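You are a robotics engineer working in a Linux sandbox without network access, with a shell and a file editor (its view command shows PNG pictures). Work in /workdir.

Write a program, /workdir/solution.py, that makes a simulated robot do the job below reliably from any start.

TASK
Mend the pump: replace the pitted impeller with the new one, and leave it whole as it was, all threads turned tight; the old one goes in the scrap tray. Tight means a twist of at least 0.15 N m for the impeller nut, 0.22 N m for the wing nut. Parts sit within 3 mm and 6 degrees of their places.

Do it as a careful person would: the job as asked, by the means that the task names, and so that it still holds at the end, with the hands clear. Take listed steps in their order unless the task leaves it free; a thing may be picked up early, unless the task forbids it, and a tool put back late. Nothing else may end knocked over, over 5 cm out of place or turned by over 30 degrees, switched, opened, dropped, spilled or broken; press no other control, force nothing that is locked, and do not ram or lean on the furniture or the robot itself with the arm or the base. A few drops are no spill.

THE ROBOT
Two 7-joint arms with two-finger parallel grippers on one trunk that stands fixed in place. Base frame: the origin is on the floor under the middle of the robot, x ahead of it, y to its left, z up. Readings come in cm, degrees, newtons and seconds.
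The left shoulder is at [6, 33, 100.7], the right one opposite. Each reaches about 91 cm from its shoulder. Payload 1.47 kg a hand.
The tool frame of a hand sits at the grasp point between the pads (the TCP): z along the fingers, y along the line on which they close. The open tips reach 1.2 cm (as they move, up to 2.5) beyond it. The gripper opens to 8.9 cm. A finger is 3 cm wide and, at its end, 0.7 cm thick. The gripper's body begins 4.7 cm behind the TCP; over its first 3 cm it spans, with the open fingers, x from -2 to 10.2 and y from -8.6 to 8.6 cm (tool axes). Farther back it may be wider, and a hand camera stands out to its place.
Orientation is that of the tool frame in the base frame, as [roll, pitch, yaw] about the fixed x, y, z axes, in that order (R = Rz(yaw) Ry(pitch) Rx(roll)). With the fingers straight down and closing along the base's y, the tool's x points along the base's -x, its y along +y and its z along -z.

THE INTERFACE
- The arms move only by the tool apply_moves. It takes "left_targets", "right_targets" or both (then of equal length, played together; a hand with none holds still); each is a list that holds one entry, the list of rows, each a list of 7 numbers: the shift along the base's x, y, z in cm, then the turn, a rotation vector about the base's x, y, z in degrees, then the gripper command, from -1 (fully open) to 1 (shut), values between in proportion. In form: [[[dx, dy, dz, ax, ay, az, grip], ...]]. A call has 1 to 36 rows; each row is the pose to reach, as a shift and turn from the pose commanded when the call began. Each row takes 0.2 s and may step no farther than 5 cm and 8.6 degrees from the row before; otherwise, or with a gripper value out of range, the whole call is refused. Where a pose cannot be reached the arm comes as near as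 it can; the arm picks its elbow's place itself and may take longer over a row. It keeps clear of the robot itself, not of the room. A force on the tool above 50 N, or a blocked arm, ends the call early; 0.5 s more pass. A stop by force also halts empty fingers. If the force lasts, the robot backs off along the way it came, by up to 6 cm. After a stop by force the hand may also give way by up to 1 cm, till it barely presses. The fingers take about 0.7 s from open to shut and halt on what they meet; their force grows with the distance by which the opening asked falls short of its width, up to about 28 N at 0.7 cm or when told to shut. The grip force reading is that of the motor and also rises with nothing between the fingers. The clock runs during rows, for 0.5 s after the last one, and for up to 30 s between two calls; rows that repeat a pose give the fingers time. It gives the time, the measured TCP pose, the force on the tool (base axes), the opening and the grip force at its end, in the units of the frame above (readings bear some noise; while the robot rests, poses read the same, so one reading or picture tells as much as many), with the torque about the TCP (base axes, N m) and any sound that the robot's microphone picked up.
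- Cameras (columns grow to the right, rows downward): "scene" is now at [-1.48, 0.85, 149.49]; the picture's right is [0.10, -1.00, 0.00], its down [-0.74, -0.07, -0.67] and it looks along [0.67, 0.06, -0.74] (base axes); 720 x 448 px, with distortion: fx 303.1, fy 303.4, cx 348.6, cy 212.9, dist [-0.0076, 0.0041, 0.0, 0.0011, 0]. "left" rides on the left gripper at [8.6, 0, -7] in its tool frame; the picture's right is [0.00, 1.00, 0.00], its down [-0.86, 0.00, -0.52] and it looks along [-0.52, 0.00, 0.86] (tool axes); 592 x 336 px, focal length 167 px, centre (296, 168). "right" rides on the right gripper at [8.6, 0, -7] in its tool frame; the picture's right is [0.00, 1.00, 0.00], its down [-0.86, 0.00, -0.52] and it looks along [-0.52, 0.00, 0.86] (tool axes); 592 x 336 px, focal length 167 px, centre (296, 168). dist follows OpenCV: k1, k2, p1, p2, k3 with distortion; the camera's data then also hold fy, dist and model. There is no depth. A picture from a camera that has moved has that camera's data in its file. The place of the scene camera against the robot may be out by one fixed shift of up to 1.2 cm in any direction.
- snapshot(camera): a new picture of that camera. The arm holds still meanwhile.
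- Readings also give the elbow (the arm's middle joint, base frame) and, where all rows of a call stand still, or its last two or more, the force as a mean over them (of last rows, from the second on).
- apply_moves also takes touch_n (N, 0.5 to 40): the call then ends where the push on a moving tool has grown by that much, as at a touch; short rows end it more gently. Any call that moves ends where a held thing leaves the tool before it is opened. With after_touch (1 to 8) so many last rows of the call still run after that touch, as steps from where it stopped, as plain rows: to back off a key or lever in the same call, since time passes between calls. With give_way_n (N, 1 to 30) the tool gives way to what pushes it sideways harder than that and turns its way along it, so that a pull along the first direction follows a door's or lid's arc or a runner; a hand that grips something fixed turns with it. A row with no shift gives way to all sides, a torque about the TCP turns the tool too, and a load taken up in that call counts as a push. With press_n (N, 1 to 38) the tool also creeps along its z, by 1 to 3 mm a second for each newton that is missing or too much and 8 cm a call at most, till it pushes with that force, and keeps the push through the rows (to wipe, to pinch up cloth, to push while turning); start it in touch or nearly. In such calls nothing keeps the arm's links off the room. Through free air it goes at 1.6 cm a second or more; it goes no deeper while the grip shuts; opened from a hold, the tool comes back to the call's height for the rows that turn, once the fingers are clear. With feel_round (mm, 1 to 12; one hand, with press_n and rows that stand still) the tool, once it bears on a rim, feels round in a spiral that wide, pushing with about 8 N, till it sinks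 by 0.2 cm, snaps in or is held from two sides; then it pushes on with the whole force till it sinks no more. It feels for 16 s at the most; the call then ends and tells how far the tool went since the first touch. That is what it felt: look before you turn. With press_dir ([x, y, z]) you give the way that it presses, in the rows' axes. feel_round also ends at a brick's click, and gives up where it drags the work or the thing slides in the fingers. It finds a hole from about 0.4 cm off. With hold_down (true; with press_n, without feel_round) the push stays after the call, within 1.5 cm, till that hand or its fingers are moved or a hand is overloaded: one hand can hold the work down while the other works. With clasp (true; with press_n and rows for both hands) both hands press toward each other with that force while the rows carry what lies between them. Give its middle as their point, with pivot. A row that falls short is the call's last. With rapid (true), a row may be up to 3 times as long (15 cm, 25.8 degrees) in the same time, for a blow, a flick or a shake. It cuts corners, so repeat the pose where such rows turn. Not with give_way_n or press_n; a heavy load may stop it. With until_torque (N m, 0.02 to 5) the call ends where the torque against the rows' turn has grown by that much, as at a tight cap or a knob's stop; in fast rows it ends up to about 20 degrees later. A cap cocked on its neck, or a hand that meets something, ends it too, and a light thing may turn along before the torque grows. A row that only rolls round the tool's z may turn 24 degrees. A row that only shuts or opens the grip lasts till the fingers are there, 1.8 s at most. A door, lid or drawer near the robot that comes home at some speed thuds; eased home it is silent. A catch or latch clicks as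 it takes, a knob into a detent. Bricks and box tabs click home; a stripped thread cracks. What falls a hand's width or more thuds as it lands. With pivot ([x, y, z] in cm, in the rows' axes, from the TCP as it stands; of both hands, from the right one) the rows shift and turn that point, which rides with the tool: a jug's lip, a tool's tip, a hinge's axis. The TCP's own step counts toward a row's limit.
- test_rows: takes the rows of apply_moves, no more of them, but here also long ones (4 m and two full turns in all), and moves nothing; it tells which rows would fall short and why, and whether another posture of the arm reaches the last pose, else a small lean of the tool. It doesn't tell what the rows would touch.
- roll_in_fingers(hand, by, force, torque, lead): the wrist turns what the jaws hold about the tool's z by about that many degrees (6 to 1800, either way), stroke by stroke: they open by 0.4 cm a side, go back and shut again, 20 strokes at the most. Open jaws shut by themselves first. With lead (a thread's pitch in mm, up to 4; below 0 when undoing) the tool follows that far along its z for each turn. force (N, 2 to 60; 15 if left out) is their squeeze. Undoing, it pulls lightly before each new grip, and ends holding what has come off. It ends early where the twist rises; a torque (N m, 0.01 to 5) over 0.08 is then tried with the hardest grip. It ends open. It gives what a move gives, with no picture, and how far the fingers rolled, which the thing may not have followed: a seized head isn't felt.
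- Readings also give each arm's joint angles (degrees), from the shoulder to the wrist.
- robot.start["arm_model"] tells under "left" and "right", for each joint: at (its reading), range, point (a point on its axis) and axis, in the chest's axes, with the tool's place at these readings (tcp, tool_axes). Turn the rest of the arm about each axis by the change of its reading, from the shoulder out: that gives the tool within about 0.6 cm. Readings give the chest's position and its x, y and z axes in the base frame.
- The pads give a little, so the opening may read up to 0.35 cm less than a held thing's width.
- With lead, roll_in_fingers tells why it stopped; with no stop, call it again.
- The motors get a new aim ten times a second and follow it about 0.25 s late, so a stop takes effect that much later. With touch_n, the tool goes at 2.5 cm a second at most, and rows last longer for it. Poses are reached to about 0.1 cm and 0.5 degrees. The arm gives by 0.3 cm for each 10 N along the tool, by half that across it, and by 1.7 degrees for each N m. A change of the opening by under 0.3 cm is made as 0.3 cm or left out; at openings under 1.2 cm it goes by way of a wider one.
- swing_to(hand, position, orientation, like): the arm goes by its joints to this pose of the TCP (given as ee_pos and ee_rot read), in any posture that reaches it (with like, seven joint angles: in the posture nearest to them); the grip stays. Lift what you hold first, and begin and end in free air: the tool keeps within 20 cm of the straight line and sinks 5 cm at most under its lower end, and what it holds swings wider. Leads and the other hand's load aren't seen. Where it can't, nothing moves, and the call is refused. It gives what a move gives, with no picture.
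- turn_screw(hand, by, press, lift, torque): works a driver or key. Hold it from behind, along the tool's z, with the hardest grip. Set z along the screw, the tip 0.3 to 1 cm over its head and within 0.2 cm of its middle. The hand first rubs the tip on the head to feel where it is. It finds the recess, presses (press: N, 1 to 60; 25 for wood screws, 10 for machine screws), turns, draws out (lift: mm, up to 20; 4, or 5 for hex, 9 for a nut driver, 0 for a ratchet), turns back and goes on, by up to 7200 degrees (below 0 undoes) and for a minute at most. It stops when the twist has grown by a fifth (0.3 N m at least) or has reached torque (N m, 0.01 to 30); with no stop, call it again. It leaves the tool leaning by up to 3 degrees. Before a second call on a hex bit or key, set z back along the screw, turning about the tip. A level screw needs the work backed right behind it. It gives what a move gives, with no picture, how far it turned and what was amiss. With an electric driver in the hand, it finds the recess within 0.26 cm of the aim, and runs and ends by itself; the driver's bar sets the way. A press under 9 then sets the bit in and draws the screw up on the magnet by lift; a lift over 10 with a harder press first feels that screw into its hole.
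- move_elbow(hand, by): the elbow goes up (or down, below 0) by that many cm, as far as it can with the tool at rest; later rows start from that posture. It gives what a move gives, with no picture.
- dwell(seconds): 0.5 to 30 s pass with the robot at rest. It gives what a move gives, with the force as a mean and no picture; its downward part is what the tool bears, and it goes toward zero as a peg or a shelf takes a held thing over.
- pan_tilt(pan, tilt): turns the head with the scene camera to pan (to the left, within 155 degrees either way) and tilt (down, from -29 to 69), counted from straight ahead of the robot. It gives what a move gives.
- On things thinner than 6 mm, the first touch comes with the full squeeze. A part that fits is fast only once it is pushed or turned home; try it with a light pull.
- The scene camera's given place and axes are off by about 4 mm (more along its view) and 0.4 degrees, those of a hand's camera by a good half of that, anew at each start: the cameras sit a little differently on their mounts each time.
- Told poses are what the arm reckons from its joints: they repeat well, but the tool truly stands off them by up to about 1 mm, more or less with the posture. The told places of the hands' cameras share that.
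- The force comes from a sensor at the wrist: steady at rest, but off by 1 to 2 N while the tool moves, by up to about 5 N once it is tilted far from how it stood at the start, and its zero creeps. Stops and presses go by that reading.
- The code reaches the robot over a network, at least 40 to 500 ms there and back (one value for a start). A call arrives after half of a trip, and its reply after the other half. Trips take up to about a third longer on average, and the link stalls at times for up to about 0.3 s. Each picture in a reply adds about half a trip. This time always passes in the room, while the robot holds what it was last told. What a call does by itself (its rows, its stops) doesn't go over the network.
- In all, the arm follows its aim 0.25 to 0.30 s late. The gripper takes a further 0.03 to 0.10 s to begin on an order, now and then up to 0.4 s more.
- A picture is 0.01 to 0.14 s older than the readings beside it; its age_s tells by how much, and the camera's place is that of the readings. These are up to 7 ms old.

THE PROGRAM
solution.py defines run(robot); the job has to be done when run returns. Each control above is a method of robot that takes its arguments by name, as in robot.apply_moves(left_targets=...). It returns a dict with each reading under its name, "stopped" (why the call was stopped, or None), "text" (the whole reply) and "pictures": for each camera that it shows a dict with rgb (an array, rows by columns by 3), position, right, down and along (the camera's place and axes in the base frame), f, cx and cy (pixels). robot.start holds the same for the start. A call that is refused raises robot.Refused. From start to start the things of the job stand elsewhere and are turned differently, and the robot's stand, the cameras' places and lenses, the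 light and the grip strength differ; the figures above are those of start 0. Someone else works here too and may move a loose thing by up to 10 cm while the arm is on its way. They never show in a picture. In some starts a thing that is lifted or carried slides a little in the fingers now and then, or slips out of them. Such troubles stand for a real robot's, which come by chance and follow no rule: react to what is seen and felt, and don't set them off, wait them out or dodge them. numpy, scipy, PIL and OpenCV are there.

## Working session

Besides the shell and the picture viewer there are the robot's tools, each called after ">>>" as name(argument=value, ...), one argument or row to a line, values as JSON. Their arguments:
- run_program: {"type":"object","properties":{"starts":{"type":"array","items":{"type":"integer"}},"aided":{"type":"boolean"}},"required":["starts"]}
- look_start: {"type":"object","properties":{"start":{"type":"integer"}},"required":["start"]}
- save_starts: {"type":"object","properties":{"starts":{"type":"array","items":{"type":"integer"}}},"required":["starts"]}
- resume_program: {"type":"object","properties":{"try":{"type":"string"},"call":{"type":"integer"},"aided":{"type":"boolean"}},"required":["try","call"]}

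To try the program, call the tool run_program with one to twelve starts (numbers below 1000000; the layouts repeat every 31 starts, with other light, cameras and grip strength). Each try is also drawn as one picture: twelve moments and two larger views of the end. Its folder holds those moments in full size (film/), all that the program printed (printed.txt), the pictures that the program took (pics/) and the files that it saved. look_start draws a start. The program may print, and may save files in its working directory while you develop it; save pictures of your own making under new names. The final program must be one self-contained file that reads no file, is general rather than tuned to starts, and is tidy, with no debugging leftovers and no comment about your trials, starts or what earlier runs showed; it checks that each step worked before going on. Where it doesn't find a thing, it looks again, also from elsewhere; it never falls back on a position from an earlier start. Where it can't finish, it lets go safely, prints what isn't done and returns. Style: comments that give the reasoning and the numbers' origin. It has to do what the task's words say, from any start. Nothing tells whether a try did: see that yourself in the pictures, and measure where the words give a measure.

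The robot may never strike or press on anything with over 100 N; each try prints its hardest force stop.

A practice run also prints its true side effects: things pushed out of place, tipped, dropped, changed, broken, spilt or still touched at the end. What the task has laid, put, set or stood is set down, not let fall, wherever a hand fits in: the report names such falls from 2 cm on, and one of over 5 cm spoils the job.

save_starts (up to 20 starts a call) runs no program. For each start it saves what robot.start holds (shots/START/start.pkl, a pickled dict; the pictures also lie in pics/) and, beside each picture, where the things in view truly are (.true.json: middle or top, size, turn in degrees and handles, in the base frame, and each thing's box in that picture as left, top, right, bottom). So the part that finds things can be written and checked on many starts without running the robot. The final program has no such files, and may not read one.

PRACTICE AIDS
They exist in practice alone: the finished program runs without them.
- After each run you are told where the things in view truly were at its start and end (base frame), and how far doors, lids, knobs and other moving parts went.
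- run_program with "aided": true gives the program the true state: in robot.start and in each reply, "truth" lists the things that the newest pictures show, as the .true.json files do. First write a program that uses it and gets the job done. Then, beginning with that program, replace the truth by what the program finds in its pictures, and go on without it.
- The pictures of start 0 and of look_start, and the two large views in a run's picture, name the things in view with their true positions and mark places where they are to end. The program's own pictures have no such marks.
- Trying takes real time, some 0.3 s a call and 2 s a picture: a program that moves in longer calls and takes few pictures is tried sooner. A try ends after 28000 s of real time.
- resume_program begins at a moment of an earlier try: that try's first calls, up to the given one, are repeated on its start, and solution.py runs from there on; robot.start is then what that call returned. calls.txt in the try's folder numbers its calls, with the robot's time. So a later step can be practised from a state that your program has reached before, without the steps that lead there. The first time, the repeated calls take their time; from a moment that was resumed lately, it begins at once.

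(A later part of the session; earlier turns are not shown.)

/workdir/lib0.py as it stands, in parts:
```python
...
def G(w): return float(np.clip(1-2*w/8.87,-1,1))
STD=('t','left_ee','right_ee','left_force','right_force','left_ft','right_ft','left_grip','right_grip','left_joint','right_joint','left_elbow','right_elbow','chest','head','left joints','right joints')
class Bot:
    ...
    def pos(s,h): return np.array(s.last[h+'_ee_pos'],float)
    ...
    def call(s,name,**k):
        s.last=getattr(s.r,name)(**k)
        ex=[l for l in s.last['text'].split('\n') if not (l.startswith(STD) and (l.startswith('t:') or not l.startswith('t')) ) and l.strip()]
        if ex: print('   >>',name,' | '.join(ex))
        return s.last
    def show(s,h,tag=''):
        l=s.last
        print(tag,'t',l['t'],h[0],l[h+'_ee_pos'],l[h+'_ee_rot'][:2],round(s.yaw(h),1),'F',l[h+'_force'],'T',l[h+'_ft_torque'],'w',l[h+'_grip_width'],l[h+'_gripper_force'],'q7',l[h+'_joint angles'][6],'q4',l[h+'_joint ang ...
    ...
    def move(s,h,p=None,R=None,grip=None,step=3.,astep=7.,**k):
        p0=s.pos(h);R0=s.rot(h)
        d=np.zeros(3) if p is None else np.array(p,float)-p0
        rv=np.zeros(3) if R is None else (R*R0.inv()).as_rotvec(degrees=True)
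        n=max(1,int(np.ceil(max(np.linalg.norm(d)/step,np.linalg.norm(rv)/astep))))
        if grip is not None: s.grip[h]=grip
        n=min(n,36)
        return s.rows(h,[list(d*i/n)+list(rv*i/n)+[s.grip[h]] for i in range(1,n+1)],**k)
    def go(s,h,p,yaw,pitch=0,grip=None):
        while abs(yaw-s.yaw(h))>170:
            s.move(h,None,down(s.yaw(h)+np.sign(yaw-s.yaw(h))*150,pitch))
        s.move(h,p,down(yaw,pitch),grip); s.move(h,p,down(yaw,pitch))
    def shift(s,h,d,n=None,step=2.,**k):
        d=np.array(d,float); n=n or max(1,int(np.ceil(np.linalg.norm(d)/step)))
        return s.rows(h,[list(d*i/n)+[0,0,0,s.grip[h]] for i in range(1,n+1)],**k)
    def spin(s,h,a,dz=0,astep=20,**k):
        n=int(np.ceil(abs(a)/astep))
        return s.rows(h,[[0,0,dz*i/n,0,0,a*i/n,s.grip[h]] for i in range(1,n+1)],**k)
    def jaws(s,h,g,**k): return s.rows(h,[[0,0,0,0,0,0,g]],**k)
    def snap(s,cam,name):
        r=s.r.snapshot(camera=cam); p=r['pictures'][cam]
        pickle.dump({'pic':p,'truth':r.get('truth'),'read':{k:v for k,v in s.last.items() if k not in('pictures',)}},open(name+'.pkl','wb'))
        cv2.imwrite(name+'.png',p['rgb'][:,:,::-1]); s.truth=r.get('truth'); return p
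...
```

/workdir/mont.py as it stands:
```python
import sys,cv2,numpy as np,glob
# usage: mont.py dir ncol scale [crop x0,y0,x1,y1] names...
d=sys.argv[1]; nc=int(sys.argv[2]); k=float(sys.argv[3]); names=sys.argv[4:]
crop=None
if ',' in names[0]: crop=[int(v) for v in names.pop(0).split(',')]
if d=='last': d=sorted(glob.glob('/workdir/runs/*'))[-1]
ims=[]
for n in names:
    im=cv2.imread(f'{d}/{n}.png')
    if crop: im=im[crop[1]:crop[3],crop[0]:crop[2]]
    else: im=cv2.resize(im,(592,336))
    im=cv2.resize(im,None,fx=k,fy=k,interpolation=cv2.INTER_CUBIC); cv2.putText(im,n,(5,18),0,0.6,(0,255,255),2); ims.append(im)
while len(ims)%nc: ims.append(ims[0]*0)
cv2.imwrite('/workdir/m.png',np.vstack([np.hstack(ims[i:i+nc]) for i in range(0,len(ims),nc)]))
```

View /workdir/m.png

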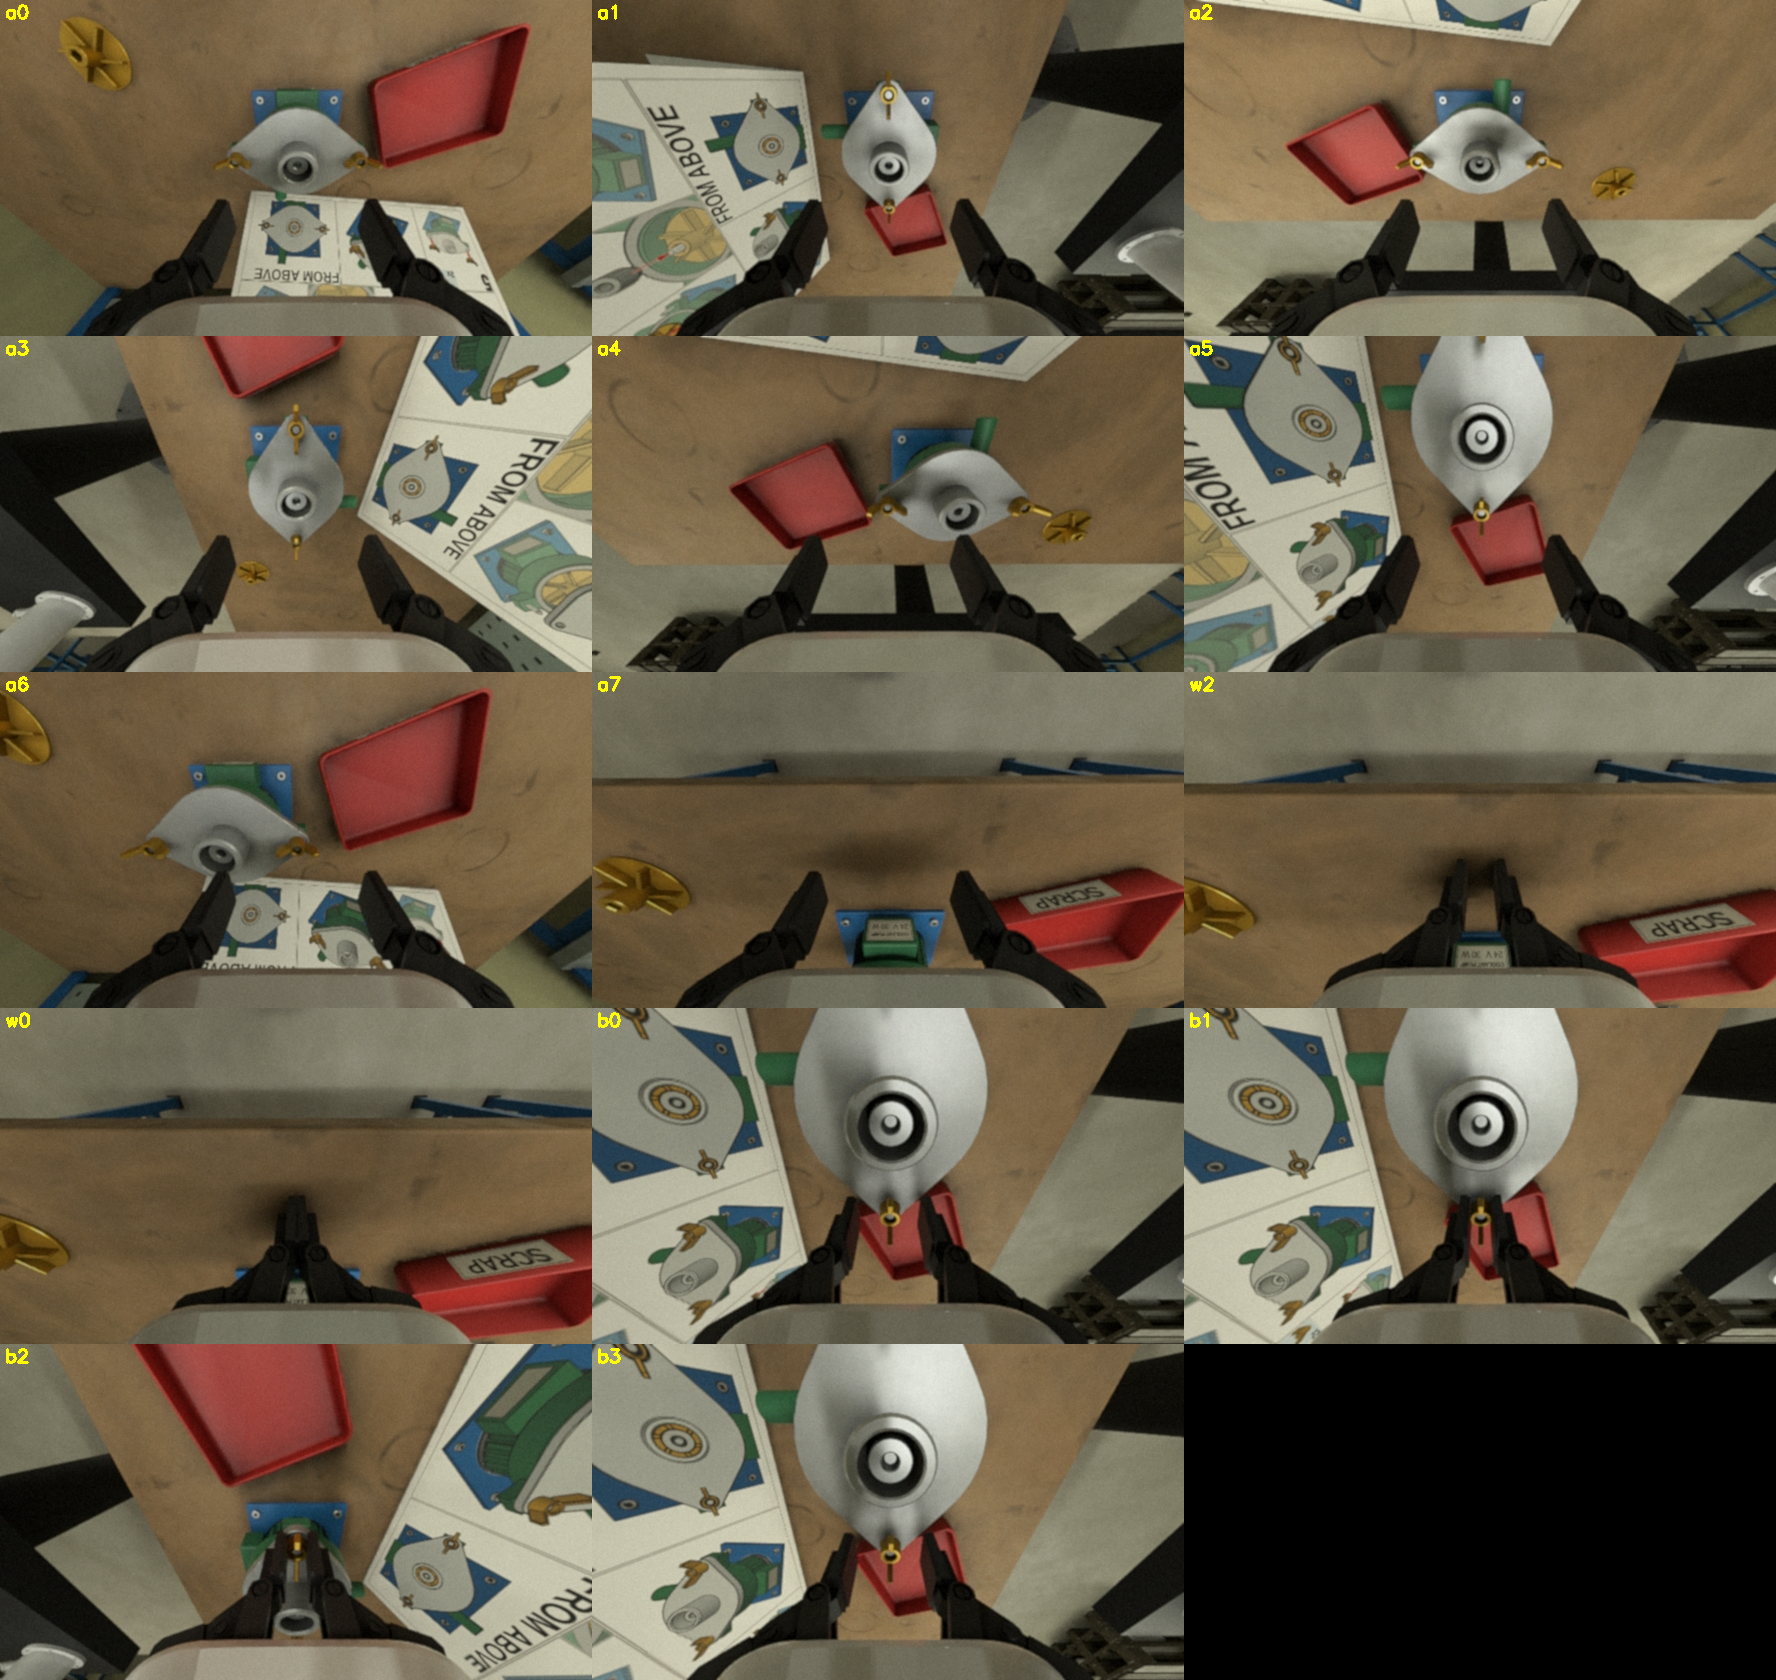

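```bash
cd /workdir; cat lib0.py > solution.py; cat >> solution.py <<'E'
def tr(b,*names):
    for x in b.last.get('truth') or []:
        if any(n in x['name'] for n in names) and 'centre' in x: print('      T',x['name'],x['centre'],x['yaw'],x['tilt'],x['foot_top_z'])
def run(robot):
    b=Bot(robot); h='left'; b.grip[h]=G(4.8)
    for i in range(24):
        b.jaws(h,1)
        b.spin(h,180,dz=0.06,astep=22.6); b.show(h,f'stroke {i}')
        z=b.pos(h)[2]
        b.shift(h,[0,0,0.2],n=1); b.show(h,'  pull'); tr(b,'wing')
        if b.last['left_force'][2]>-1.5 and b.pos(h)[2]-z>0.15:
            b.snap(h,'c0')
            b.shift(h,[0,0,0.3],n=1); b.show(h,'  pull2'); tr(b,'wing')
            if b.last['left_force'][2]>-1.5: break
            b.shift(h,[0,0,-0.3],n=1)
        b.shift(h,[0,0,-0.2],n=1)
        b.jaws(h,G(4.8)); b.spin(h,-180,astep=22.6)
    b.snap(h,'c1'); b.shift(h,[0,0,2]); b.snap(h,'c2'); tr(b,'wing')
    b.shift(h,[0,0,3]); b.snap(h,'c3'); tr(b,'wing')
E
tail -3 runs/004_start0/calls.txt
```

```text
74 113.7 s apply_moves
75 116.5 s apply_moves
76 116.8 s snapshot
```

>>> resume_program(
  try="004_start0",
  call=76,
  aided=true,
)

```text
start 0: the program ran to its end; ended at 316 s after 118 calls; force stops 0; side effects: pump wing is still touched; picture: runs/005_start0/film.png
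truly, at the start (base frame, cm): new impeller middle [58.0, -19.8, 75.3], turned -58.0 degrees; pump cover middle [68.0, 5.0, 83.2], turned -90.0 degrees; wing nut middle [68.0, 11.8, 83.4], turned -90.0 degrees; wing nut middle [68.0, -1.8, 83.4], turned -90.0 degrees; scrap tray top [64.1, 23.8, 74.4], turned -69.0 degrees; scrap tray middle [64.1, 23.8, 75.5], turned -69.0 degrees
truly, at the end (base frame, cm): new impeller middle [58.0, -19.8, 75.3], turned -58.0 degrees; pump cover middle [68.0, 5.0, 83.2], turned -90.0 degrees; impeller nut middle [68.0, 5.0, 83.2], turned -90.0 degrees; wing nut middle [68.1, 11.6, 89.7], turned -76.0 degrees; wing nut middle [68.0, -1.8, 83.4], turned -90.0 degrees; scrap tray top [64.1, 23.8, 74.4], turned -69.0 degrees; scrap tray middle [64.1, 23.8, 75.5], turned -69.0 degrees; leaflet middle [90.8, 16.4, 87.3], turned -96.0 degrees
79.8, -0.5] 270.5 F [-1.5, 3.7, 0.8] T [0.07, 0.04, -0.01] w 1.53 27.6 q7 90.1 q4 70.6
  pull t 278.7 l [67.97, 11.93, 86.09] [-179.8, -0.5] 270.5 F [-0.7, 3.1, -0.7] T [0.14, 0.02, -0.01] w 1.53 27.9 q7 90.2 q4 70.6
      T wing nut [68.0, 11.8, 84.3] 101.0 0 [83.1, 85.5]
      T wing nut [68.0, -1.8, 83.4] -90.0 0 [82.3, 84.6]
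   >> apply_moves left_mean force: [-0.19, 0.65, 0.08] | right_mean force: [0.6, 0.45, -0.17]
   >> apply_moves left_mean force: [-1.29, -0.12, 0.13] | right_mean force: [0.61, 0.47, -0.25]
stroke 16 t 287.9 l [67.98, 11.88, 86.06] [-179.8, -0.3] 270.2 F [-1.2, 2.7, -0.1] T [0.11, 0.04, -0.01] w 1.53 27.7 q7 89.5 q4 70.5
  pull t 289.0 l [67.99, 11.85, 86.16] [-179.8, -0.3] 270.2 F [-1.0, 2.8, -0.7] T [0.06, 0.01, -0.01] w 1.53 28.1 q7 89.5 q4 70.4
      T wing nut [68.0, 11.8, 84.3] -77.0 0 [83.2, 85.5]
      T wing nut [68.0, -1.8, 83.4] -90.0 0 [82.3, 84.6]
   >> apply_moves left_mean force: [-0.32, 0.26, 0.03] | right_mean force: [0.69, 0.49, -0.32]
   >> apply_moves left_mean force: [-0.52, -0.05, 0.15] | right_mean force: [0.63, 0.43, -0.27]
stroke 17 t 298.1 l [67.99, 11.91, 86.09] [-179.7, -0.6] 270.4 F [-1.2, 3.5, -0.1] T [0.13, 0.03, -0.01] w 1.53 27.9 q7 89.8 q4 70.3
  pull t 299.2 l [67.99, 11.92, 86.2] [-179.7, -0.6] 270.4 F [-1.3, 3.5, -0.3] T [0.12, -0.01, -0.01] w 1.53 27.7 q7 89.8 q4 70.3
      T wing nut [68.0, 11.8, 84.3] 104.0 0 [83.2, 85.5]
      T wing nut [68.0, -1.8, 83.4] -90.0 0 [82.3, 84.6]
   >> apply_moves left_mean force: [-0.21, 0.08, -0.02] | right_mean force: [0.65, 0.41, -0.15]
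   >> apply_moves left_mean force: [-1.22, -0.09, 0.23] | right_mean force: [0.66, 0.47, -0.09]
stroke 18 t 308.8 l [68.01, 11.91, 86.17] [-179.6, -0.3] 270.2 F [-2.0, 1.6, 0.1] T [0.1, 0.0, -0.01] w 1.5 27.7 q7 89.8 q4 70.2
  pull t 309.9 l [68.0, 11.89, 86.36] [-179.6, -0.3] 269.9 F [-1.2, 2.2, -0.7] T [0.05, 0.0, -0.01] w 1.5 28.0 q7 89.7 q4 70.2
      T wing nut [68.0, 11.8, 84.4] -76.0 0 [83.2, 85.5]
      T wing nut [68.0, -1.8, 83.4] -90.0 0 [82.3, 84.6]
  pull2 t 311.6 l [68.03, 11.73, 86.69] [-179.7, -0.2] 269.7 F [-0.2, 0.2, -0.5] T [-0.02, -0.02, 0.0] w 1.5 27.9 q7 89.7 q4 69.9
      T wing nut [68.0, 11.6, 84.7] -76.0 0 [83.6, 85.9]
      T wing nut [68.0, -1.8, 83.4] -90.0 0 [82.3, 84.6]
      T wing nut [68.0, 11.7, 86.6] -76.0 0 [85.4, 87.7]
      T wing nut [68.0, -1.8, 83.4] -90.0 0 [82.3, 84.6]
      T wing nut [68.0, 11.6, 89.6] -76.0 0 [88.4, 90.8]
      T wing nut [68.0, -1.8, 83.4] -90.0 0 [82.3, 84.6]
```

```bash
cd /workdir; d=$(ls -d runs/* | tail -1); grep -v "mean force" $d/printed.txt; python3 mont.py last 3 3 196,130,396,300 c1 c2 c3
```

```text
stroke 0 t 121.1 l [67.98, 11.98, 85.1] [-179.8, -0.4] 270.3 F [-1.4, 3.8, 0.4] T [0.03, 0.05, -0.04] w 1.6 27.8 q7 89.7 q4 71.4
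  pull t 122.2 l [67.98, 11.97, 85.1] [-179.8, -0.5] 270.3 F [0.8, 3.0, -2.6] T [0.06, 0.02, -0.03] w 1.6 27.7 q7 89.7 q4 71.3
      T wing nut [68.0, 11.8, 83.6] -91.0 0 [82.4, 84.7]
      T wing nut [68.0, -1.8, 83.4] -90.0 0 [82.3, 84.6]
stroke 1 t 131.4 l [67.98, 11.96, 85.16] [-179.9, -0.4] 270.3 F [-2.4, 3.4, 1.0] T [0.11, 0.1, -0.02] w 1.6 27.9 q7 89.5 q4 71.6
  pull t 132.5 l [67.98, 11.96, 85.16] [180.0, -0.5] 270.3 F [-0.2, 3.3, -2.6] T [0.07, -0.06, -0.01] w 1.6 27.8 q7 89.5 q4 71.8
      T wing nut [68.0, 11.8, 83.6] 89.0 0 [82.5, 84.8]
      T wing nut [68.0, -1.8, 83.4] -90.0 0 [82.3, 84.6]
stroke 2 t 141.6 l [67.98, 11.94, 85.21] [-179.8, -0.4] 270.3 F [-2.2, 4.0, 0.6] T [0.03, -0.03, -0.03] w 1.6 28.2 q7 89.5 q4 71.3
  pull t 142.8 l [67.98, 11.93, 85.21] [-179.8, -0.5] 270.3 F [0.3, 3.2, -2.5] T [0.08, -0.01, -0.02] w 1.6 28.2 q7 89.6 q4 71.2
      T wing nut [68.0, 11.8, 83.7] -92.0 0 [82.5, 84.8]
      T wing nut [68.0, -1.8, 83.4] -90.0 0 [82.3, 84.6]
stroke 3 t 152.1 l [67.98, 11.98, 85.3] [-179.9, -0.4] 270.3 F [-1.1, 3.8, 0.3] T [0.1, 0.01, -0.04] w 1.6 27.7 q7 89.3 q4 71.3
  pull t 153.2 l [67.98, 11.98, 85.3] [-179.8, -0.3] 270.5 F [0.6, 3.6, -2.8] T [0.1, 0.0, -0.04] w 1.6 27.9 q7 89.5 q4 71.4
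      T wing nut [68.0, 11.8, 83.8] 88.0 0 [82.6, 84.9]
      T wing nut [68.0, -1.8, 83.4] -90.0 0 [82.3, 84.6]
stroke 4 t 163.0 l [67.97, 11.93, 85.37] [-179.9, -0.2] 270.4 F [-2.6, 3.6, 0.4] T [0.04, 0.0, -0.03] w 1.6 27.5 q7 89.6 q4 71.5
  pull t 164.2 l [67.97, 11.93, 85.38] [-179.8, -0.2] 270.4 F [0.1, 2.9, -2.9] T [0.03, -0.03, -0.01] w 1.6 28.1 q7 89.0 q4 71.3
      T wing nut [68.0, 11.8, 83.8] -92.0 0 [82.7, 85.0]
      T wing nut [68.0, -1.8, 83.4] -90.0 0 [82.3, 84.6]
stroke 5 t 173.3 l [67.99, 11.93, 85.44] [-179.7, -0.5] 270.2 F [-2.3, 4.0, 0.5] T [0.08, 0.03, -0.03] w 1.6 27.8 q7 89.5 q4 71.0
  pull t 174.4 l [67.99, 11.92, 85.44] [-179.7, -0.5] 270.3 F [0.4, 3.3, -2.7] T [0.08, -0.01, 0.0] w 1.6 28.0 q7 89.6 q4 71.0
      T wing nut [68.0, 11.8, 83.9] 88.0 0 [82.7, 85.0]
      T wing nut [68.0, -1.8, 83.4] -90.0 0 [82.3, 84.6]
stroke 6 t 183.4 l [67.97, 11.95, 85.49] [-179.9, -0.5] 270.4 F [-1.7, 3.9, 0.7] T [0.09, -0.03, -0.04] w 1.6 27.5 q7 89.6 q4 71.3
  pull t 184.6 l [67.97, 11.95, 85.49] [-179.9, -0.5] 270.4 F [0.5, 3.7, -2.5] T [0.05, -0.03, -0.01] w 1.6 27.8 q7 89.7 q4 71.3
      T wing nut [68.0, 11.8, 83.9] -92.0 0 [82.8, 85.1]
      T wing nut [68.0, -1.8, 83.4] -90.0 0 [82.3, 84.6]
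stroke 7 t 193.9 l [67.95, 11.94, 85.58] [-179.9, -0.4] 270.6 F [-2.6, 3.9, 2.2] T [0.1, -0.01, -0.04] w 1.6 28.0 q7 89.7 q4 71.2
  pull t 195.1 l [67.95, 11.93, 85.58] [-179.9, -0.4] 270.6 F [-0.4, 3.5, -0.7] T [0.09, -0.02, -0.01] w 1.6 27.7 q7 89.8 q4 71.2
      T wing nut [68.0, 11.8, 84.0] 89.0 0 [82.9, 85.2]
      T wing nut [68.0, -1.8, 83.4] -90.0 0 [82.3, 84.6]
stroke 8 t 204.6 l [67.96, 11.96, 85.58] [-179.9, -0.5] 270.5 F [-1.5, 3.4, 0.4] T [0.06, 0.0, -0.04] w 1.6 28.0 q7 90.2 q4 71.3
  pull t 205.7 l [67.96, 11.96, 85.58] [-179.9, -0.4] 270.5 F [0.1, 3.1, -2.2] T [0.06, -0.07, 0.0] w 1.6 28.3 q7 90.1 q4 71.4
      T wing nut [68.0, 11.8, 84.1] -91.0 0 [82.9, 85.2]
      T wing nut [68.0, -1.8, 83.4] -90.0 0 [82.3, 84.6]
stroke 9 t 214.9 l [67.97, 11.98, 85.63] [-179.9, -0.5] 270.2 F [-2.2, 4.2, 0.5] T [0.07, 0.0, -0.03] w 1.63 27.7 q7 89.5 q4 71.1
  pull t 216.1 l [67.97, 11.98, 85.63] [-179.9, -0.6] 270.2 F [0.7, 3.4, -2.4] T [0.08, 0.0, -0.01] w 1.63 27.6 q7 89.5 q4 71.1
      T wing nut [68.0, 11.8, 84.1] 89.0 0 [83.0, 85.3]
      T wing nut [68.0, -1.8, 83.4] -90.0 0 [82.3, 84.6]
stroke 10 t 225.2 l [67.98, 11.96, 85.71] [-179.8, -0.5] 270.1 F [-2.1, 3.6, 0.3] T [0.06, -0.01, -0.04] w 1.63 27.6 q7 90.0 q4 71.1
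  pull t 226.3 l [67.98, 11.97, 85.71] [-179.8, -0.3] 270.6 F [0.3, 2.9, -2.7] T [0.11, -0.08, -0.04] w 1.63 28.0 q7 90.3 q4 71.2
      T wing nut [68.0, 11.8, 84.2] -91.0 0 [83.0, 85.3]
      T wing nut [68.0, -1.8, 83.4] -90.0 0 [82.3, 84.6]
stroke 11 t 235.5 l [67.99, 11.92, 85.75] [-179.7, -0.6] 270.2 F [-1.9, 3.0, 0.9] T [0.12, 0.01, -0.01] w 1.6 28.1 q7 90.0 q4 70.6
  pull t 236.6 l [67.98, 11.93, 85.85] [-179.7, -0.6] 270.2 F [-0.6, 3.0, -0.6] T [0.07, 0.0, -0.01] w 1.6 28.2 q7 90.1 q4 70.6
      T wing nut [68.0, 11.8, 84.3] 90.0 0 [83.1, 85.5]
      T wing nut [68.0, -1.8, 83.4] -90.0 0 [82.3, 84.6]
stroke 12 t 245.9 l [68.0, 11.91, 85.78] [-179.8, -0.2] 270.4 F [-1.2, 2.6, 0.7] T [0.11, 0.03, -0.01] w 1.6 28.2 q7 89.5 q4 71.0
  pull t 247.1 l [67.99, 11.9, 85.92] [-179.8, -0.2] 270.4 F [-0.2, 2.4, -0.7] T [0.08, 0.02, -0.01] w 1.6 28.1 q7 89.6 q4 70.9
      T wing nut [68.0, 11.8, 84.3] -87.0 0 [83.2, 85.5]
      T wing nut [68.0, -1.8, 83.4] -90.0 0 [82.3, 84.6]
stroke 13 t 256.3 l [68.0, 11.92, 85.84] [-179.7, -0.4] 270.2 F [-1.9, 3.7, 0.3] T [0.14, 0.0, -0.01] w 1.56 27.8 q7 89.5 q4 70.6
  pull t 257.4 l [68.0, 11.91, 85.93] [-179.7, -0.4] 270.2 F [-1.0, 3.8, -0.9] T [0.1, 0.01, -0.01] w 1.56 27.9 q7 89.5 q4 70.6
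      T wing nut [68.0, 11.8, 84.3] 98.0 0 [83.1, 85.5]
      T wing nut [68.0, -1.8, 83.4] -90.0 0 [82.3, 84.6]
stroke 14 t 267.3 l [67.98, 11.98, 85.95] [-179.8, -0.3] 270.2 F [-1.0, 2.5, 0.3] T [0.1, 0.0, -0.02] w 1.56 27.7 q7 89.7 q4 70.9
  pull t 268.4 l [67.98, 11.98, 86.05] [-179.8, -0.3] 270.2 F [0.2, 2.8, -1.0] T [0.07, 0.02, -0.01] w 1.56 27.5 q7 89.7 q4 71.0
      T wing nut [68.0, 11.8, 84.3] -81.0 0 [83.1, 85.5]
      T wing nut [68.0, -1.8, 83.4] -90.0 0 [82.3, 84.6]
stroke 15 t 277.6 l [68.0, 11.93, 85.99] [-179.8, -0.5] 270.5 F [-1.5, 3.7, 0.8] T [0.07, 0.04, -0.01] w 1.53 27.6 q7 90.1 q4 70.6
  pull t 278.7 l [67.97, 11.93, 86.09] [-179.8, -0.5] 270.5 F [-0.7, 3.1, -0.7] T [0.14, 0.02, -0.01] w 1.53 27.9 q7 90.2 q4 70.6
      T wing nut [68.0, 11.8, 84.3] 101.0 0 [83.1, 85.5]
      T wing nut [68.0, -1.8, 83.4] -90.0 0 [82.3, 84.6]
stroke 16 t 287.9 l [67.98, 11.88, 86.06] [-179.8, -0.3] 270.2 F [-1.2, 2.7, -0.1] T [0.11, 0.04, -0.01] w 1.53 27.7 q7 89.5 q4 70.5
  pull t 289.0 l [67.99, 11.85, 86.16] [-179.8, -0.3] 270.2 F [-1.0, 2.8, -0.7] T [0.06, 0.01, -0.01] w 1.53 28.1 q7 89.5 q4 70.4
      T wing nut [68.0, 11.8, 84.3] -77.0 0 [83.2, 85.5]
      T wing nut [68.0, -1.8, 83.4] -90.0 0 [82.3, 84.6]
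stroke 17 t 298.1 l [67.99, 11.91, 86.09] [-179.7, -0.6] 270.4 F [-1.2, 3.5, -0.1] T [0.13, 0.03, -0.01] w 1.53 27.9 q7 89.8 q4 70.3
  pull t 299.2 l [67.99, 11.92, 86.2] [-179.7, -0.6] 270.4 F [-1.3, 3.5, -0.3] T [0.12, -0.01, -0.01] w 1.53 27.7 q7 89.8 q4 70.3
      T wing nut [68.0, 11.8, 84.3] 104.0 0 [83.2, 85.5]
      T wing nut [68.0, -1.8, 83.4] -90.0 0 [82.3, 84.6]
stroke 18 t 308.8 l [68.01, 11.91, 86.17] [-179.6, -0.3] 270.2 F [-2.0, 1.6, 0.1] T [0.1, 0.0, -0.01] w 1.5 27.7 q7 89.8 q4 70.2
  pull t 309.9 l [68.0, 11.89, 86.36] [-179.6, -0.3] 269.9 F [-1.2, 2.2, -0.7] T [0.05, 0.0, -0.01] w 1.5 28.0 q7 89.7 q4 70.2
      T wing nut [68.0, 11.8, 84.4] -76.0 0 [83.2, 85.5]
      T wing nut [68.0, -1.8, 83.4] -90.0 0 [82.3, 84.6]
  pull2 t 311.6 l [68.03, 11.73, 86.69] [-179.7, -0.2] 269.7 F [-0.2, 0.2, -0.5] T [-0.02, -0.02, 0.0] w 1.5 27.9 q7 89.7 q4 69.9
      T wing nut [68.0, 11.6, 84.7] -76.0 0 [83.6, 85.9]
      T wing nut [68.0, -1.8, 83.4] -90.0 0 [82.3, 84.6]
      T wing nut [68.0, 11.7, 86.6] -76.0 0 [85.4, 87.7]
      T wing nut [68.0, -1.8, 83.4] -90.0 0 [82.3, 84.6]
      T wing nut [68.0, 11.6, 89.6] -76.0 0 [88.4, 90.8]
      T wing nut [68.0, -1.8, 83.4] -90.0 0 [82.3, 84.6]
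```

View /workdir/m.png

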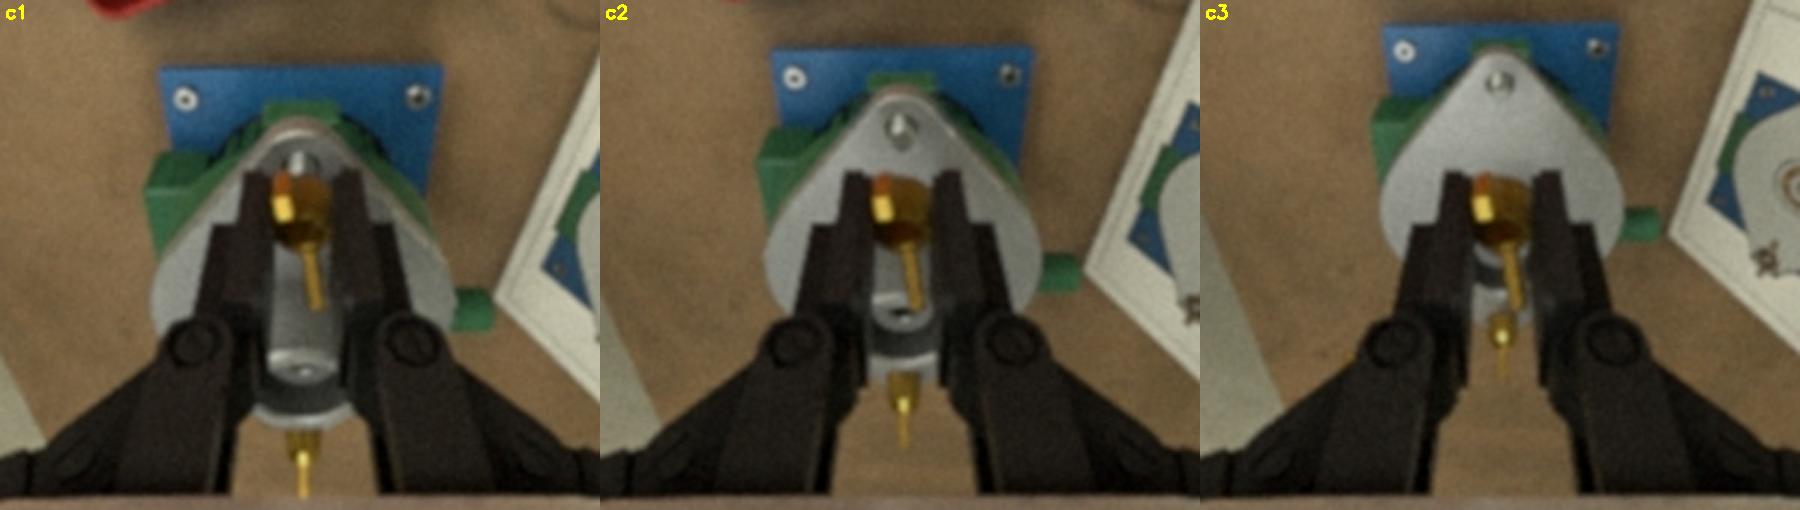

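```bash
cd /workdir; cat >> lib0.py <<'E'
def tr(b,*names):
    for x in b.last.get('truth') or []:
        if any(n in x['name'] for n in names) and 'centre' in x: print('      T',x['name'],x['centre'],x['yaw'],x['tilt'],x['foot_top_z'])
E
sed -i "s/'left joints','right joints')/'left joints','right joints','left_mean','right_mean')/" lib0.py
cat lib0.py > solution.py; cat >> solution.py <<'E'
def run(robot):
    b=Bot(robot); h='left'; b.grip[h]=G(4.8)
    b.spin(h,180,astep=22.6); b.show(h)
    b.jaws(h,1); b.show(h)
    b.spin(h,-150,dz=-0.05,astep=22.6); b.show(h); tr(b,'wing')
    for i in range(14):
        b.spin(h,-6,astep=3); b.show(h); tr(b,'wing')
        if abs(b.last['left_ft_torque'][2])>0.45: break
    b.jaws(h,G(4.8)); b.show(h); tr(b,'wing')
    b.go(h,[68,11.8,85.1],90)
    b.jaws(h,1)
    for i in range(6):
        b.spin(h,4,astep=2); b.show(h); tr(b,'wing')
    b.call('roll_in_fingers',hand=h,by=-360,force=20,lead=-1.25); b.show(h); tr(b,'wing'); b.snap(h,'d0')
E
```

```text
(no output)
```

>>> resume_program(
  try="004_start0",
  call=76,
  aided=true,
)

```text
start 0: the program ran to its end; ended at 179 s after 27 calls; force stops 0; side effects: none; picture: runs/006_start0/film.png
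truly, at the start (base frame, cm): new impeller middle [58.0, -19.8, 75.3], turned -58.0 degrees; pump cover middle [68.0, 5.0, 83.2], turned -90.0 degrees; wing nut middle [68.0, 11.8, 83.4], turned -90.0 degrees; wing nut middle [68.0, -1.8, 83.4], turned -90.0 degrees; scrap tray top [64.1, 23.8, 74.4], turned -69.0 degrees; scrap tray middle [64.1, 23.8, 75.5], turned -69.0 degrees
truly, at the end (base frame, cm): new impeller middle [58.0, -19.8, 75.3], turned -58.0 degrees; pump cover middle [68.0, 5.0, 83.2], turned -90.0 degrees; wing nut middle [68.0, 11.8, 83.5], turned 133.0 degrees; wing nut middle [68.0, -1.8, 83.4], turned -90.0 degrees; scrap tray top [64.1, 23.8, 74.4], turned -69.0 degrees; scrap tray middle [64.1, 23.8, 75.5], turned -69.0 degrees; leaflet middle [90.8, 16.4, 87.3], turned -96.0 degrees
[82.3, 84.6]
      T wing nut [68.0, -1.8, 83.4] -90.0 0 [82.3, 84.6]
 t 137.8 l [67.95, 11.82, 85.01] [179.6, -0.2] 54.6 F [-4.0, 0.7, 0.8] T [0.06, 0.07, 0.35] w 1.6 27.6 q7 -112.0 q4 73.1
      T wing nut [68.0, 11.8, 83.4] -104.0 0 [82.3, 84.6]
      T wing nut [68.0, -1.8, 83.4] -90.0 0 [82.3, 84.6]
 t 139.2 l [67.94, 11.83, 85.02] [179.7, -0.3] 48.7 F [-3.6, 0.4, 0.8] T [0.21, 0.05, 0.49] w 1.6 27.7 q7 -117.5 q4 73.3
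      T wing nut [68.0, 11.8, 83.4] -109.0 0 [82.3, 84.6]
      T wing nut [68.0, -1.8, 83.4] -90.0 0 [82.3, 84.6]
 t 140.7 l [68.05, 11.73, 84.98] [-179.9, 0.1] 48.0 F [0.0, 0.2, -0.1] T [-0.02, 0.0, 0.0] w 4.79 0.0 q7 -118.0 q4 73.7
      T wing nut [68.0, 11.8, 83.4] -110.0 0 [82.3, 84.6]
      T wing nut [68.0, -1.8, 83.4] -90.0 0 [82.3, 84.6]
 t 146.9 l [67.95, 11.76, 85.07] [-179.9, -0.1] 93.3 F [-0.9, -0.6, -0.1] T [0.09, -0.18, -0.41] w 1.6 27.6 q7 -76.2 q4 73.7
      T wing nut [68.0, 11.8, 83.4] -108.0 0 [82.3, 84.6]
      T wing nut [68.0, -1.8, 83.4] -90.0 0 [82.3, 84.6]
 t 148.2 l [67.96, 11.76, 85.07] [-180.0, 0.0] 97.2 F [-1.6, 0.3, 0.1] T [0.12, -0.31, -0.35] w 1.6 27.9 q7 -72.5 q4 73.5
      T wing nut [68.0, 11.8, 83.4] -104.0 0 [82.3, 84.6]
      T wing nut [68.0, -1.8, 83.4] -90.0 0 [82.3, 84.6]
 t 149.6 l [67.96, 11.76, 85.07] [-179.8, -0.1] 101.4 F [0.1, 0.1, -0.1] T [0.08, -0.08, -0.26] w 1.6 28.1 q7 -68.5 q4 73.8
      T wing nut [68.0, 11.8, 83.4] -100.0 0 [82.3, 84.6]
      T wing nut [68.0, -1.8, 83.4] -90.0 0 [82.3, 84.6]
 t 150.9 l [67.97, 11.76, 85.08] [-179.8, 0.0] 105.8 F [-0.6, 0.4, 0.2] T [-0.13, -0.05, -0.15] w 1.6 27.6 q7 -64.4 q4 73.7
      T wing nut [68.0, 11.8, 83.4] -95.0 0 [82.3, 84.6]
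      T wing nut [68.0, -1.8, 83.4] -90.0 0 [82.3, 84.6]
 t 152.2 l [67.98, 11.76, 85.08] [-179.8, 0.2] 109.8 F [-1.0, 0.7, 0.3] T [-0.07, -0.09, -0.09] w 1.6 27.6 q7 -60.5 q4 73.4
      T wing nut [68.0, 11.8, 83.4] -91.0 0 [82.3, 84.6]
      T wing nut [68.0, -1.8, 83.4] -90.0 0 [82.3, 84.6]
 t 153.6 l [67.99, 11.77, 85.09] [-179.9, -0.1] 113.6 F [-0.5, 0.4, 0.1] T [-0.01, -0.05, -0.05] w 1.6 27.4 q7 -57.1 q4 73.5
      T wing nut [68.0, 11.8, 83.4] -87.0 0 [82.3, 84.6]
      T wing nut [68.0, -1.8, 83.4] -90.0 0 [82.3, 84.6]
   >> roll_in_fingers fingers rolled: -360.0 | strokes: 3
 t 178.2 l [67.96, 11.82, 85.27] [-179.9, 0.1] 293.5 F [0.6, 0.1, 0.3] T [-0.02, 0.08, 0.0] w 2.45 0.0 q7 116.2 q4 72.5
      T wing nut [68.0, 11.8, 83.5] 133.0 0 [82.4, 84.7]
      T wing nut [68.0, -1.8, 83.4] -90.0 0 [82.3, 84.6]
```

```bash
cd /workdir; d=$(ls -d runs/* | tail -1); grep -v "68.0, -1.8" $d/printed.txt
```

```text
 t 119.5 l [68.0, 11.72, 84.98] [-179.9, -0.1] 270.2 F [0.1, 0.3, 0.0] T [-0.05, 0.01, -0.01] w 4.83 0.0 q7 89.4 q4 71.4
 t 121.0 l [67.96, 11.8, 85.02] [-179.9, -0.2] 270.0 F [-2.1, 0.4, -0.1] T [-0.01, 0.1, 0.02] w 1.6 28.0 q7 89.2 q4 71.4
 t 123.3 l [67.92, 11.92, 84.97] [-179.9, 0.3] 119.7 F [-4.4, 2.2, 0.9] T [0.1, 0.06, 0.03] w 1.6 27.6 q7 -51.5 q4 73.3
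      T wing nut [68.0, 11.8, 83.5] -61.0 0 [82.3, 84.6]
 t 124.7 l [67.93, 11.92, 84.97] [179.9, 0.3] 113.7 F [-4.5, 2.7, 1.3] T [0.06, 0.1, 0.03] w 1.6 27.8 q7 -57.0 q4 73.3
      T wing nut [68.0, 11.8, 83.5] -67.0 0 [82.3, 84.6]
 t 126.0 l [67.94, 11.92, 84.97] [180.0, 0.3] 108.1 F [-5.3, 2.1, 1.5] T [0.1, 0.02, 0.03] w 1.6 28.1 q7 -62.2 q4 73.4
      T wing nut [68.0, 11.8, 83.5] -72.0 0 [82.3, 84.6]
 t 127.3 l [67.95, 11.93, 84.97] [179.8, 0.1] 101.9 F [-4.2, 2.4, 1.3] T [0.05, 0.09, 0.03] w 1.6 27.9 q7 -68.8 q4 73.3
      T wing nut [68.0, 11.8, 83.5] -78.0 0 [82.3, 84.6]
 t 128.6 l [67.95, 11.92, 84.98] [179.8, 0.2] 96.1 F [-4.8, 2.3, 1.5] T [0.04, 0.05, 0.07] w 1.6 28.2 q7 -74.0 q4 73.3
      T wing nut [68.0, 11.8, 83.4] -84.0 0 [82.3, 84.6]
 t 129.9 l [67.96, 11.89, 84.98] [179.8, 0.1] 90.1 F [-4.7, 2.2, 1.5] T [0.03, 0.06, 0.08] w 1.6 27.9 q7 -79.6 q4 73.2
      T wing nut [68.0, 11.8, 83.4] -87.0 0 [82.3, 84.6]
 t 131.2 l [67.95, 11.85, 84.99] [179.7, 0.0] 83.8 F [-4.3, 1.1, 1.2] T [0.04, 0.03, 0.11] w 1.6 27.9 q7 -85.4 q4 73.2
      T wing nut [68.0, 11.8, 83.4] -88.0 0 [82.3, 84.6]
 t 132.6 l [67.94, 11.83, 85.0] [179.9, -0.2] 78.0 F [-3.3, 1.6, 0.9] T [-0.01, 0.1, 0.11] w 1.56 28.0 q7 -90.8 q4 73.7
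      T wing nut [68.0, 11.8, 83.4] -90.0 0 [82.3, 84.6]
 t 133.8 l [67.94, 11.8, 84.99] [179.8, -0.1] 71.8 F [-3.5, 0.2, 1.4] T [-0.03, 0.11, 0.09] w 1.6 28.0 q7 -96.3 q4 73.5
      T wing nut [68.0, 11.8, 83.4] -92.0 0 [82.3, 84.6]
 t 135.2 l [67.95, 11.82, 85.01] [179.8, -0.2] 66.1 F [-3.3, 1.6, 0.9] T [0.06, 0.18, 0.16] w 1.6 27.8 q7 -101.6 q4 73.5
      T wing nut [68.0, 11.8, 83.4] -94.0 0 [82.3, 84.6]
 t 136.5 l [67.95, 11.82, 85.01] [179.7, -0.1] 60.2 F [-4.1, 1.4, 1.0] T [0.02, 0.08, 0.24] w 1.6 28.5 q7 -106.8 q4 73.2
      T wing nut [68.0, 11.8, 83.4] -99.0 0 [82.3, 84.6]
 t 137.8 l [67.95, 11.82, 85.01] [179.6, -0.2] 54.6 F [-4.0, 0.7, 0.8] T [0.06, 0.07, 0.35] w 1.6 27.6 q7 -112.0 q4 73.1
      T wing nut [68.0, 11.8, 83.4] -104.0 0 [82.3, 84.6]
 t 139.2 l [67.94, 11.83, 85.02] [179.7, -0.3] 48.7 F [-3.6, 0.4, 0.8] T [0.21, 0.05, 0.49] w 1.6 27.7 q7 -117.5 q4 73.3
      T wing nut [68.0, 11.8, 83.4] -109.0 0 [82.3, 84.6]
 t 140.7 l [68.05, 11.73, 84.98] [-179.9, 0.1] 48.0 F [0.0, 0.2, -0.1] T [-0.02, 0.0, 0.0] w 4.79 0.0 q7 -118.0 q4 73.7
      T wing nut [68.0, 11.8, 83.4] -110.0 0 [82.3, 84.6]
 t 146.9 l [67.95, 11.76, 85.07] [-179.9, -0.1] 93.3 F [-0.9, -0.6, -0.1] T [0.09, -0.18, -0.41] w 1.6 27.6 q7 -76.2 q4 73.7
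      T wing nut [68.0, 11.8, 83.4] -108.0 0 [82.3, 84.6]
 t 148.2 l [67.96, 11.76, 85.07] [-180.0, 0.0] 97.2 F [-1.6, 0.3, 0.1] T [0.12, -0.31, -0.35] w 1.6 27.9 q7 -72.5 q4 73.5
      T wing nut [68.0, 11.8, 83.4] -104.0 0 [82.3, 84.6]
 t 149.6 l [67.96, 11.76, 85.07] [-179.8, -0.1] 101.4 F [0.1, 0.1, -0.1] T [0.08, -0.08, -0.26] w 1.6 28.1 q7 -68.5 q4 73.8
      T wing nut [68.0, 11.8, 83.4] -100.0 0 [82.3, 84.6]
 t 150.9 l [67.97, 11.76, 85.08] [-179.8, 0.0] 105.8 F [-0.6, 0.4, 0.2] T [-0.13, -0.05, -0.15] w 1.6 27.6 q7 -64.4 q4 73.7
      T wing nut [68.0, 11.8, 83.4] -95.0 0 [82.3, 84.6]
 t 152.2 l [67.98, 11.76, 85.08] [-179.8, 0.2] 109.8 F [-1.0, 0.7, 0.3] T [-0.07, -0.09, -0.09] w 1.6 27.6 q7 -60.5 q4 73.4
      T wing nut [68.0, 11.8, 83.4] -91.0 0 [82.3, 84.6]
 t 153.6 l [67.99, 11.77, 85.09] [-179.9, -0.1] 113.6 F [-0.5, 0.4, 0.1] T [-0.01, -0.05, -0.05] w 1.6 27.4 q7 -57.1 q4 73.5
      T wing nut [68.0, 11.8, 83.4] -87.0 0 [82.3, 84.6]
   >> roll_in_fingers fingers rolled: -360.0 | strokes: 3
 t 178.2 l [67.96, 11.82, 85.27] [-179.9, 0.1] 293.5 F [0.6, 0.1, 0.3] T [-0.02, 0.08, 0.0] w 2.45 0.0 q7 116.2 q4 72.5
      T wing nut [68.0, 11.8, 83.5] 133.0 0 [82.4, 84.7]
```

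```bash
cd /workdir; cat >> lib0.py <<'E'
def stroke_rows(n,sign,lead,wopen=4.6,ang=180,k=8):
    rows=[];z=0
    for i in range(n):
        rows.append([0,0,z,0,0,0,1])
        for j in range(1,k+1): rows.append([0,0,z+lead*j/k,0,0,sign*ang*j/k,1])
        z+=lead
        rows.append([0,0,z,0,0,sign*ang,G(wopen)])
        for j in range(k-1,-1,-1): rows.append([0,0,z,0,0,sign*ang*j/k,G(wopen)])
    return rows
def setdown(b,h,w):
    b.shift(h,[0,0,-2.0],n=8,touch_n=2.5); b.show(h,'setdown'); b.jaws(h,G(w))
E
cat lib0.py > solution.py; cat >> solution.py <<'E'
def run(robot):
    b=Bot(robot)
    T={}
    for x in robot.start['truth']:
        if 'centre' in x: T[x['name']]=x
    px,py,_=T['pump cover']['centre']
    home={'left':[42,33,103],'right':[42,-33,103]}
    b.move('right',home['right'])
    for h,s in (('left',1),('right',-1)):
        y0=90 if h=='left' else -270
        wy=py+6.8*s
        b.go(h,[px-4,wy,92],y0+(0 if h=='left' else 180),grip=G(4.6))
        b.go(h,[px,wy,88.5],y0); b.snap(h,f'{h}_w0')
        b.go(h,[px,wy,85.0],y0); b.show(h)
        for i in range(6):
            b.rows(h,stroke_rows(2,1,0.0625)); b.show(h,f'strokes {i}')
        for i in range(4):
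            b.jaws(h,1); b.spin(h,180,dz=0.06,astep=22.6); b.show(h,'s'); 
            z=b.pos(h)[2]; b.shift(h,[0,0,0.4],n=1); b.show(h,'pull'); tr(b,'wing')
            if b.pos(h)[2]-z>0.25: break
            b.shift(h,[0,0,-0.4],n=1); b.jaws(h,G(4.6)); b.spin(h,-180,astep=22.6)
        b.shift(h,[0,0,2.5]); b.snap(h,f'{h}_w1')
        yp=0
        b.go(h,[54,py+s*12,89],yp); b.snap(h,f'{h}_w2')
        b.go(h,[54,py+s*12,77.7],yp); setdown(b,h,4.6); b.snap(h,f'{h}_w3'); tr(b,'wing')
        b.go(h,[54,py+s*12,81],yp); b.snap(h,f'{h}_w4')
        b.go(h,[54,py+s*12,81],yp+s*45); b.snap(h,f'{h}_w5')
        b.go(h,[54,py+s*12,92],0)
        if h=='left': b.go(h,home[h],0)
    b.go('right',home['right'],0)
    h='left'
    b.go(h,[px-5,py+3,92],0,grip=G(5.5)); b.go(h,[px,py,90],0);  b.snap(h,'c0')
    b.go(h,[px,py,85.4],0); b.jaws(h,1); b.show(h,'cover'); b.snap(h,'c1')
    b.shift(h,[0,0,1],n=2); b.show(h,'cover up'); b.snap(h,'c2')
    b.shift(h,[0,0,3],n=3); b.show(h,'cover up'); b.snap(h,'c3'); tr(b,'cover')
    b.go(h,[54.5,py,89.5],0); b.snap(h,'c4'); b.go(h,[54.5,py,79],0); setdown(b,h,5.5); tr(b,'cover')
    b.go(h,[54.5,py,84],0); b.snap(h,'c5'); b.go(h,[54.5,py,90],0); b.snap(h,'c6')
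    for i,y in enumerate((0,90,180)):
        b.go(h,[px,py,88.5],y); b.snap(h,f'n{i}')
    b.go(h,[px,py,85.2],180,grip=G(3.2)); b.jaws(h,1); b.show(h,'nut'); b.snap(h,'n3'); tr(b,'impeller')
    for i in range(5):
        b.spin(h,5,astep=2.5); b.show(h); tr(b,'impeller nut')
    b.snap('scene','s0')
E
```

```text
(no output)
```

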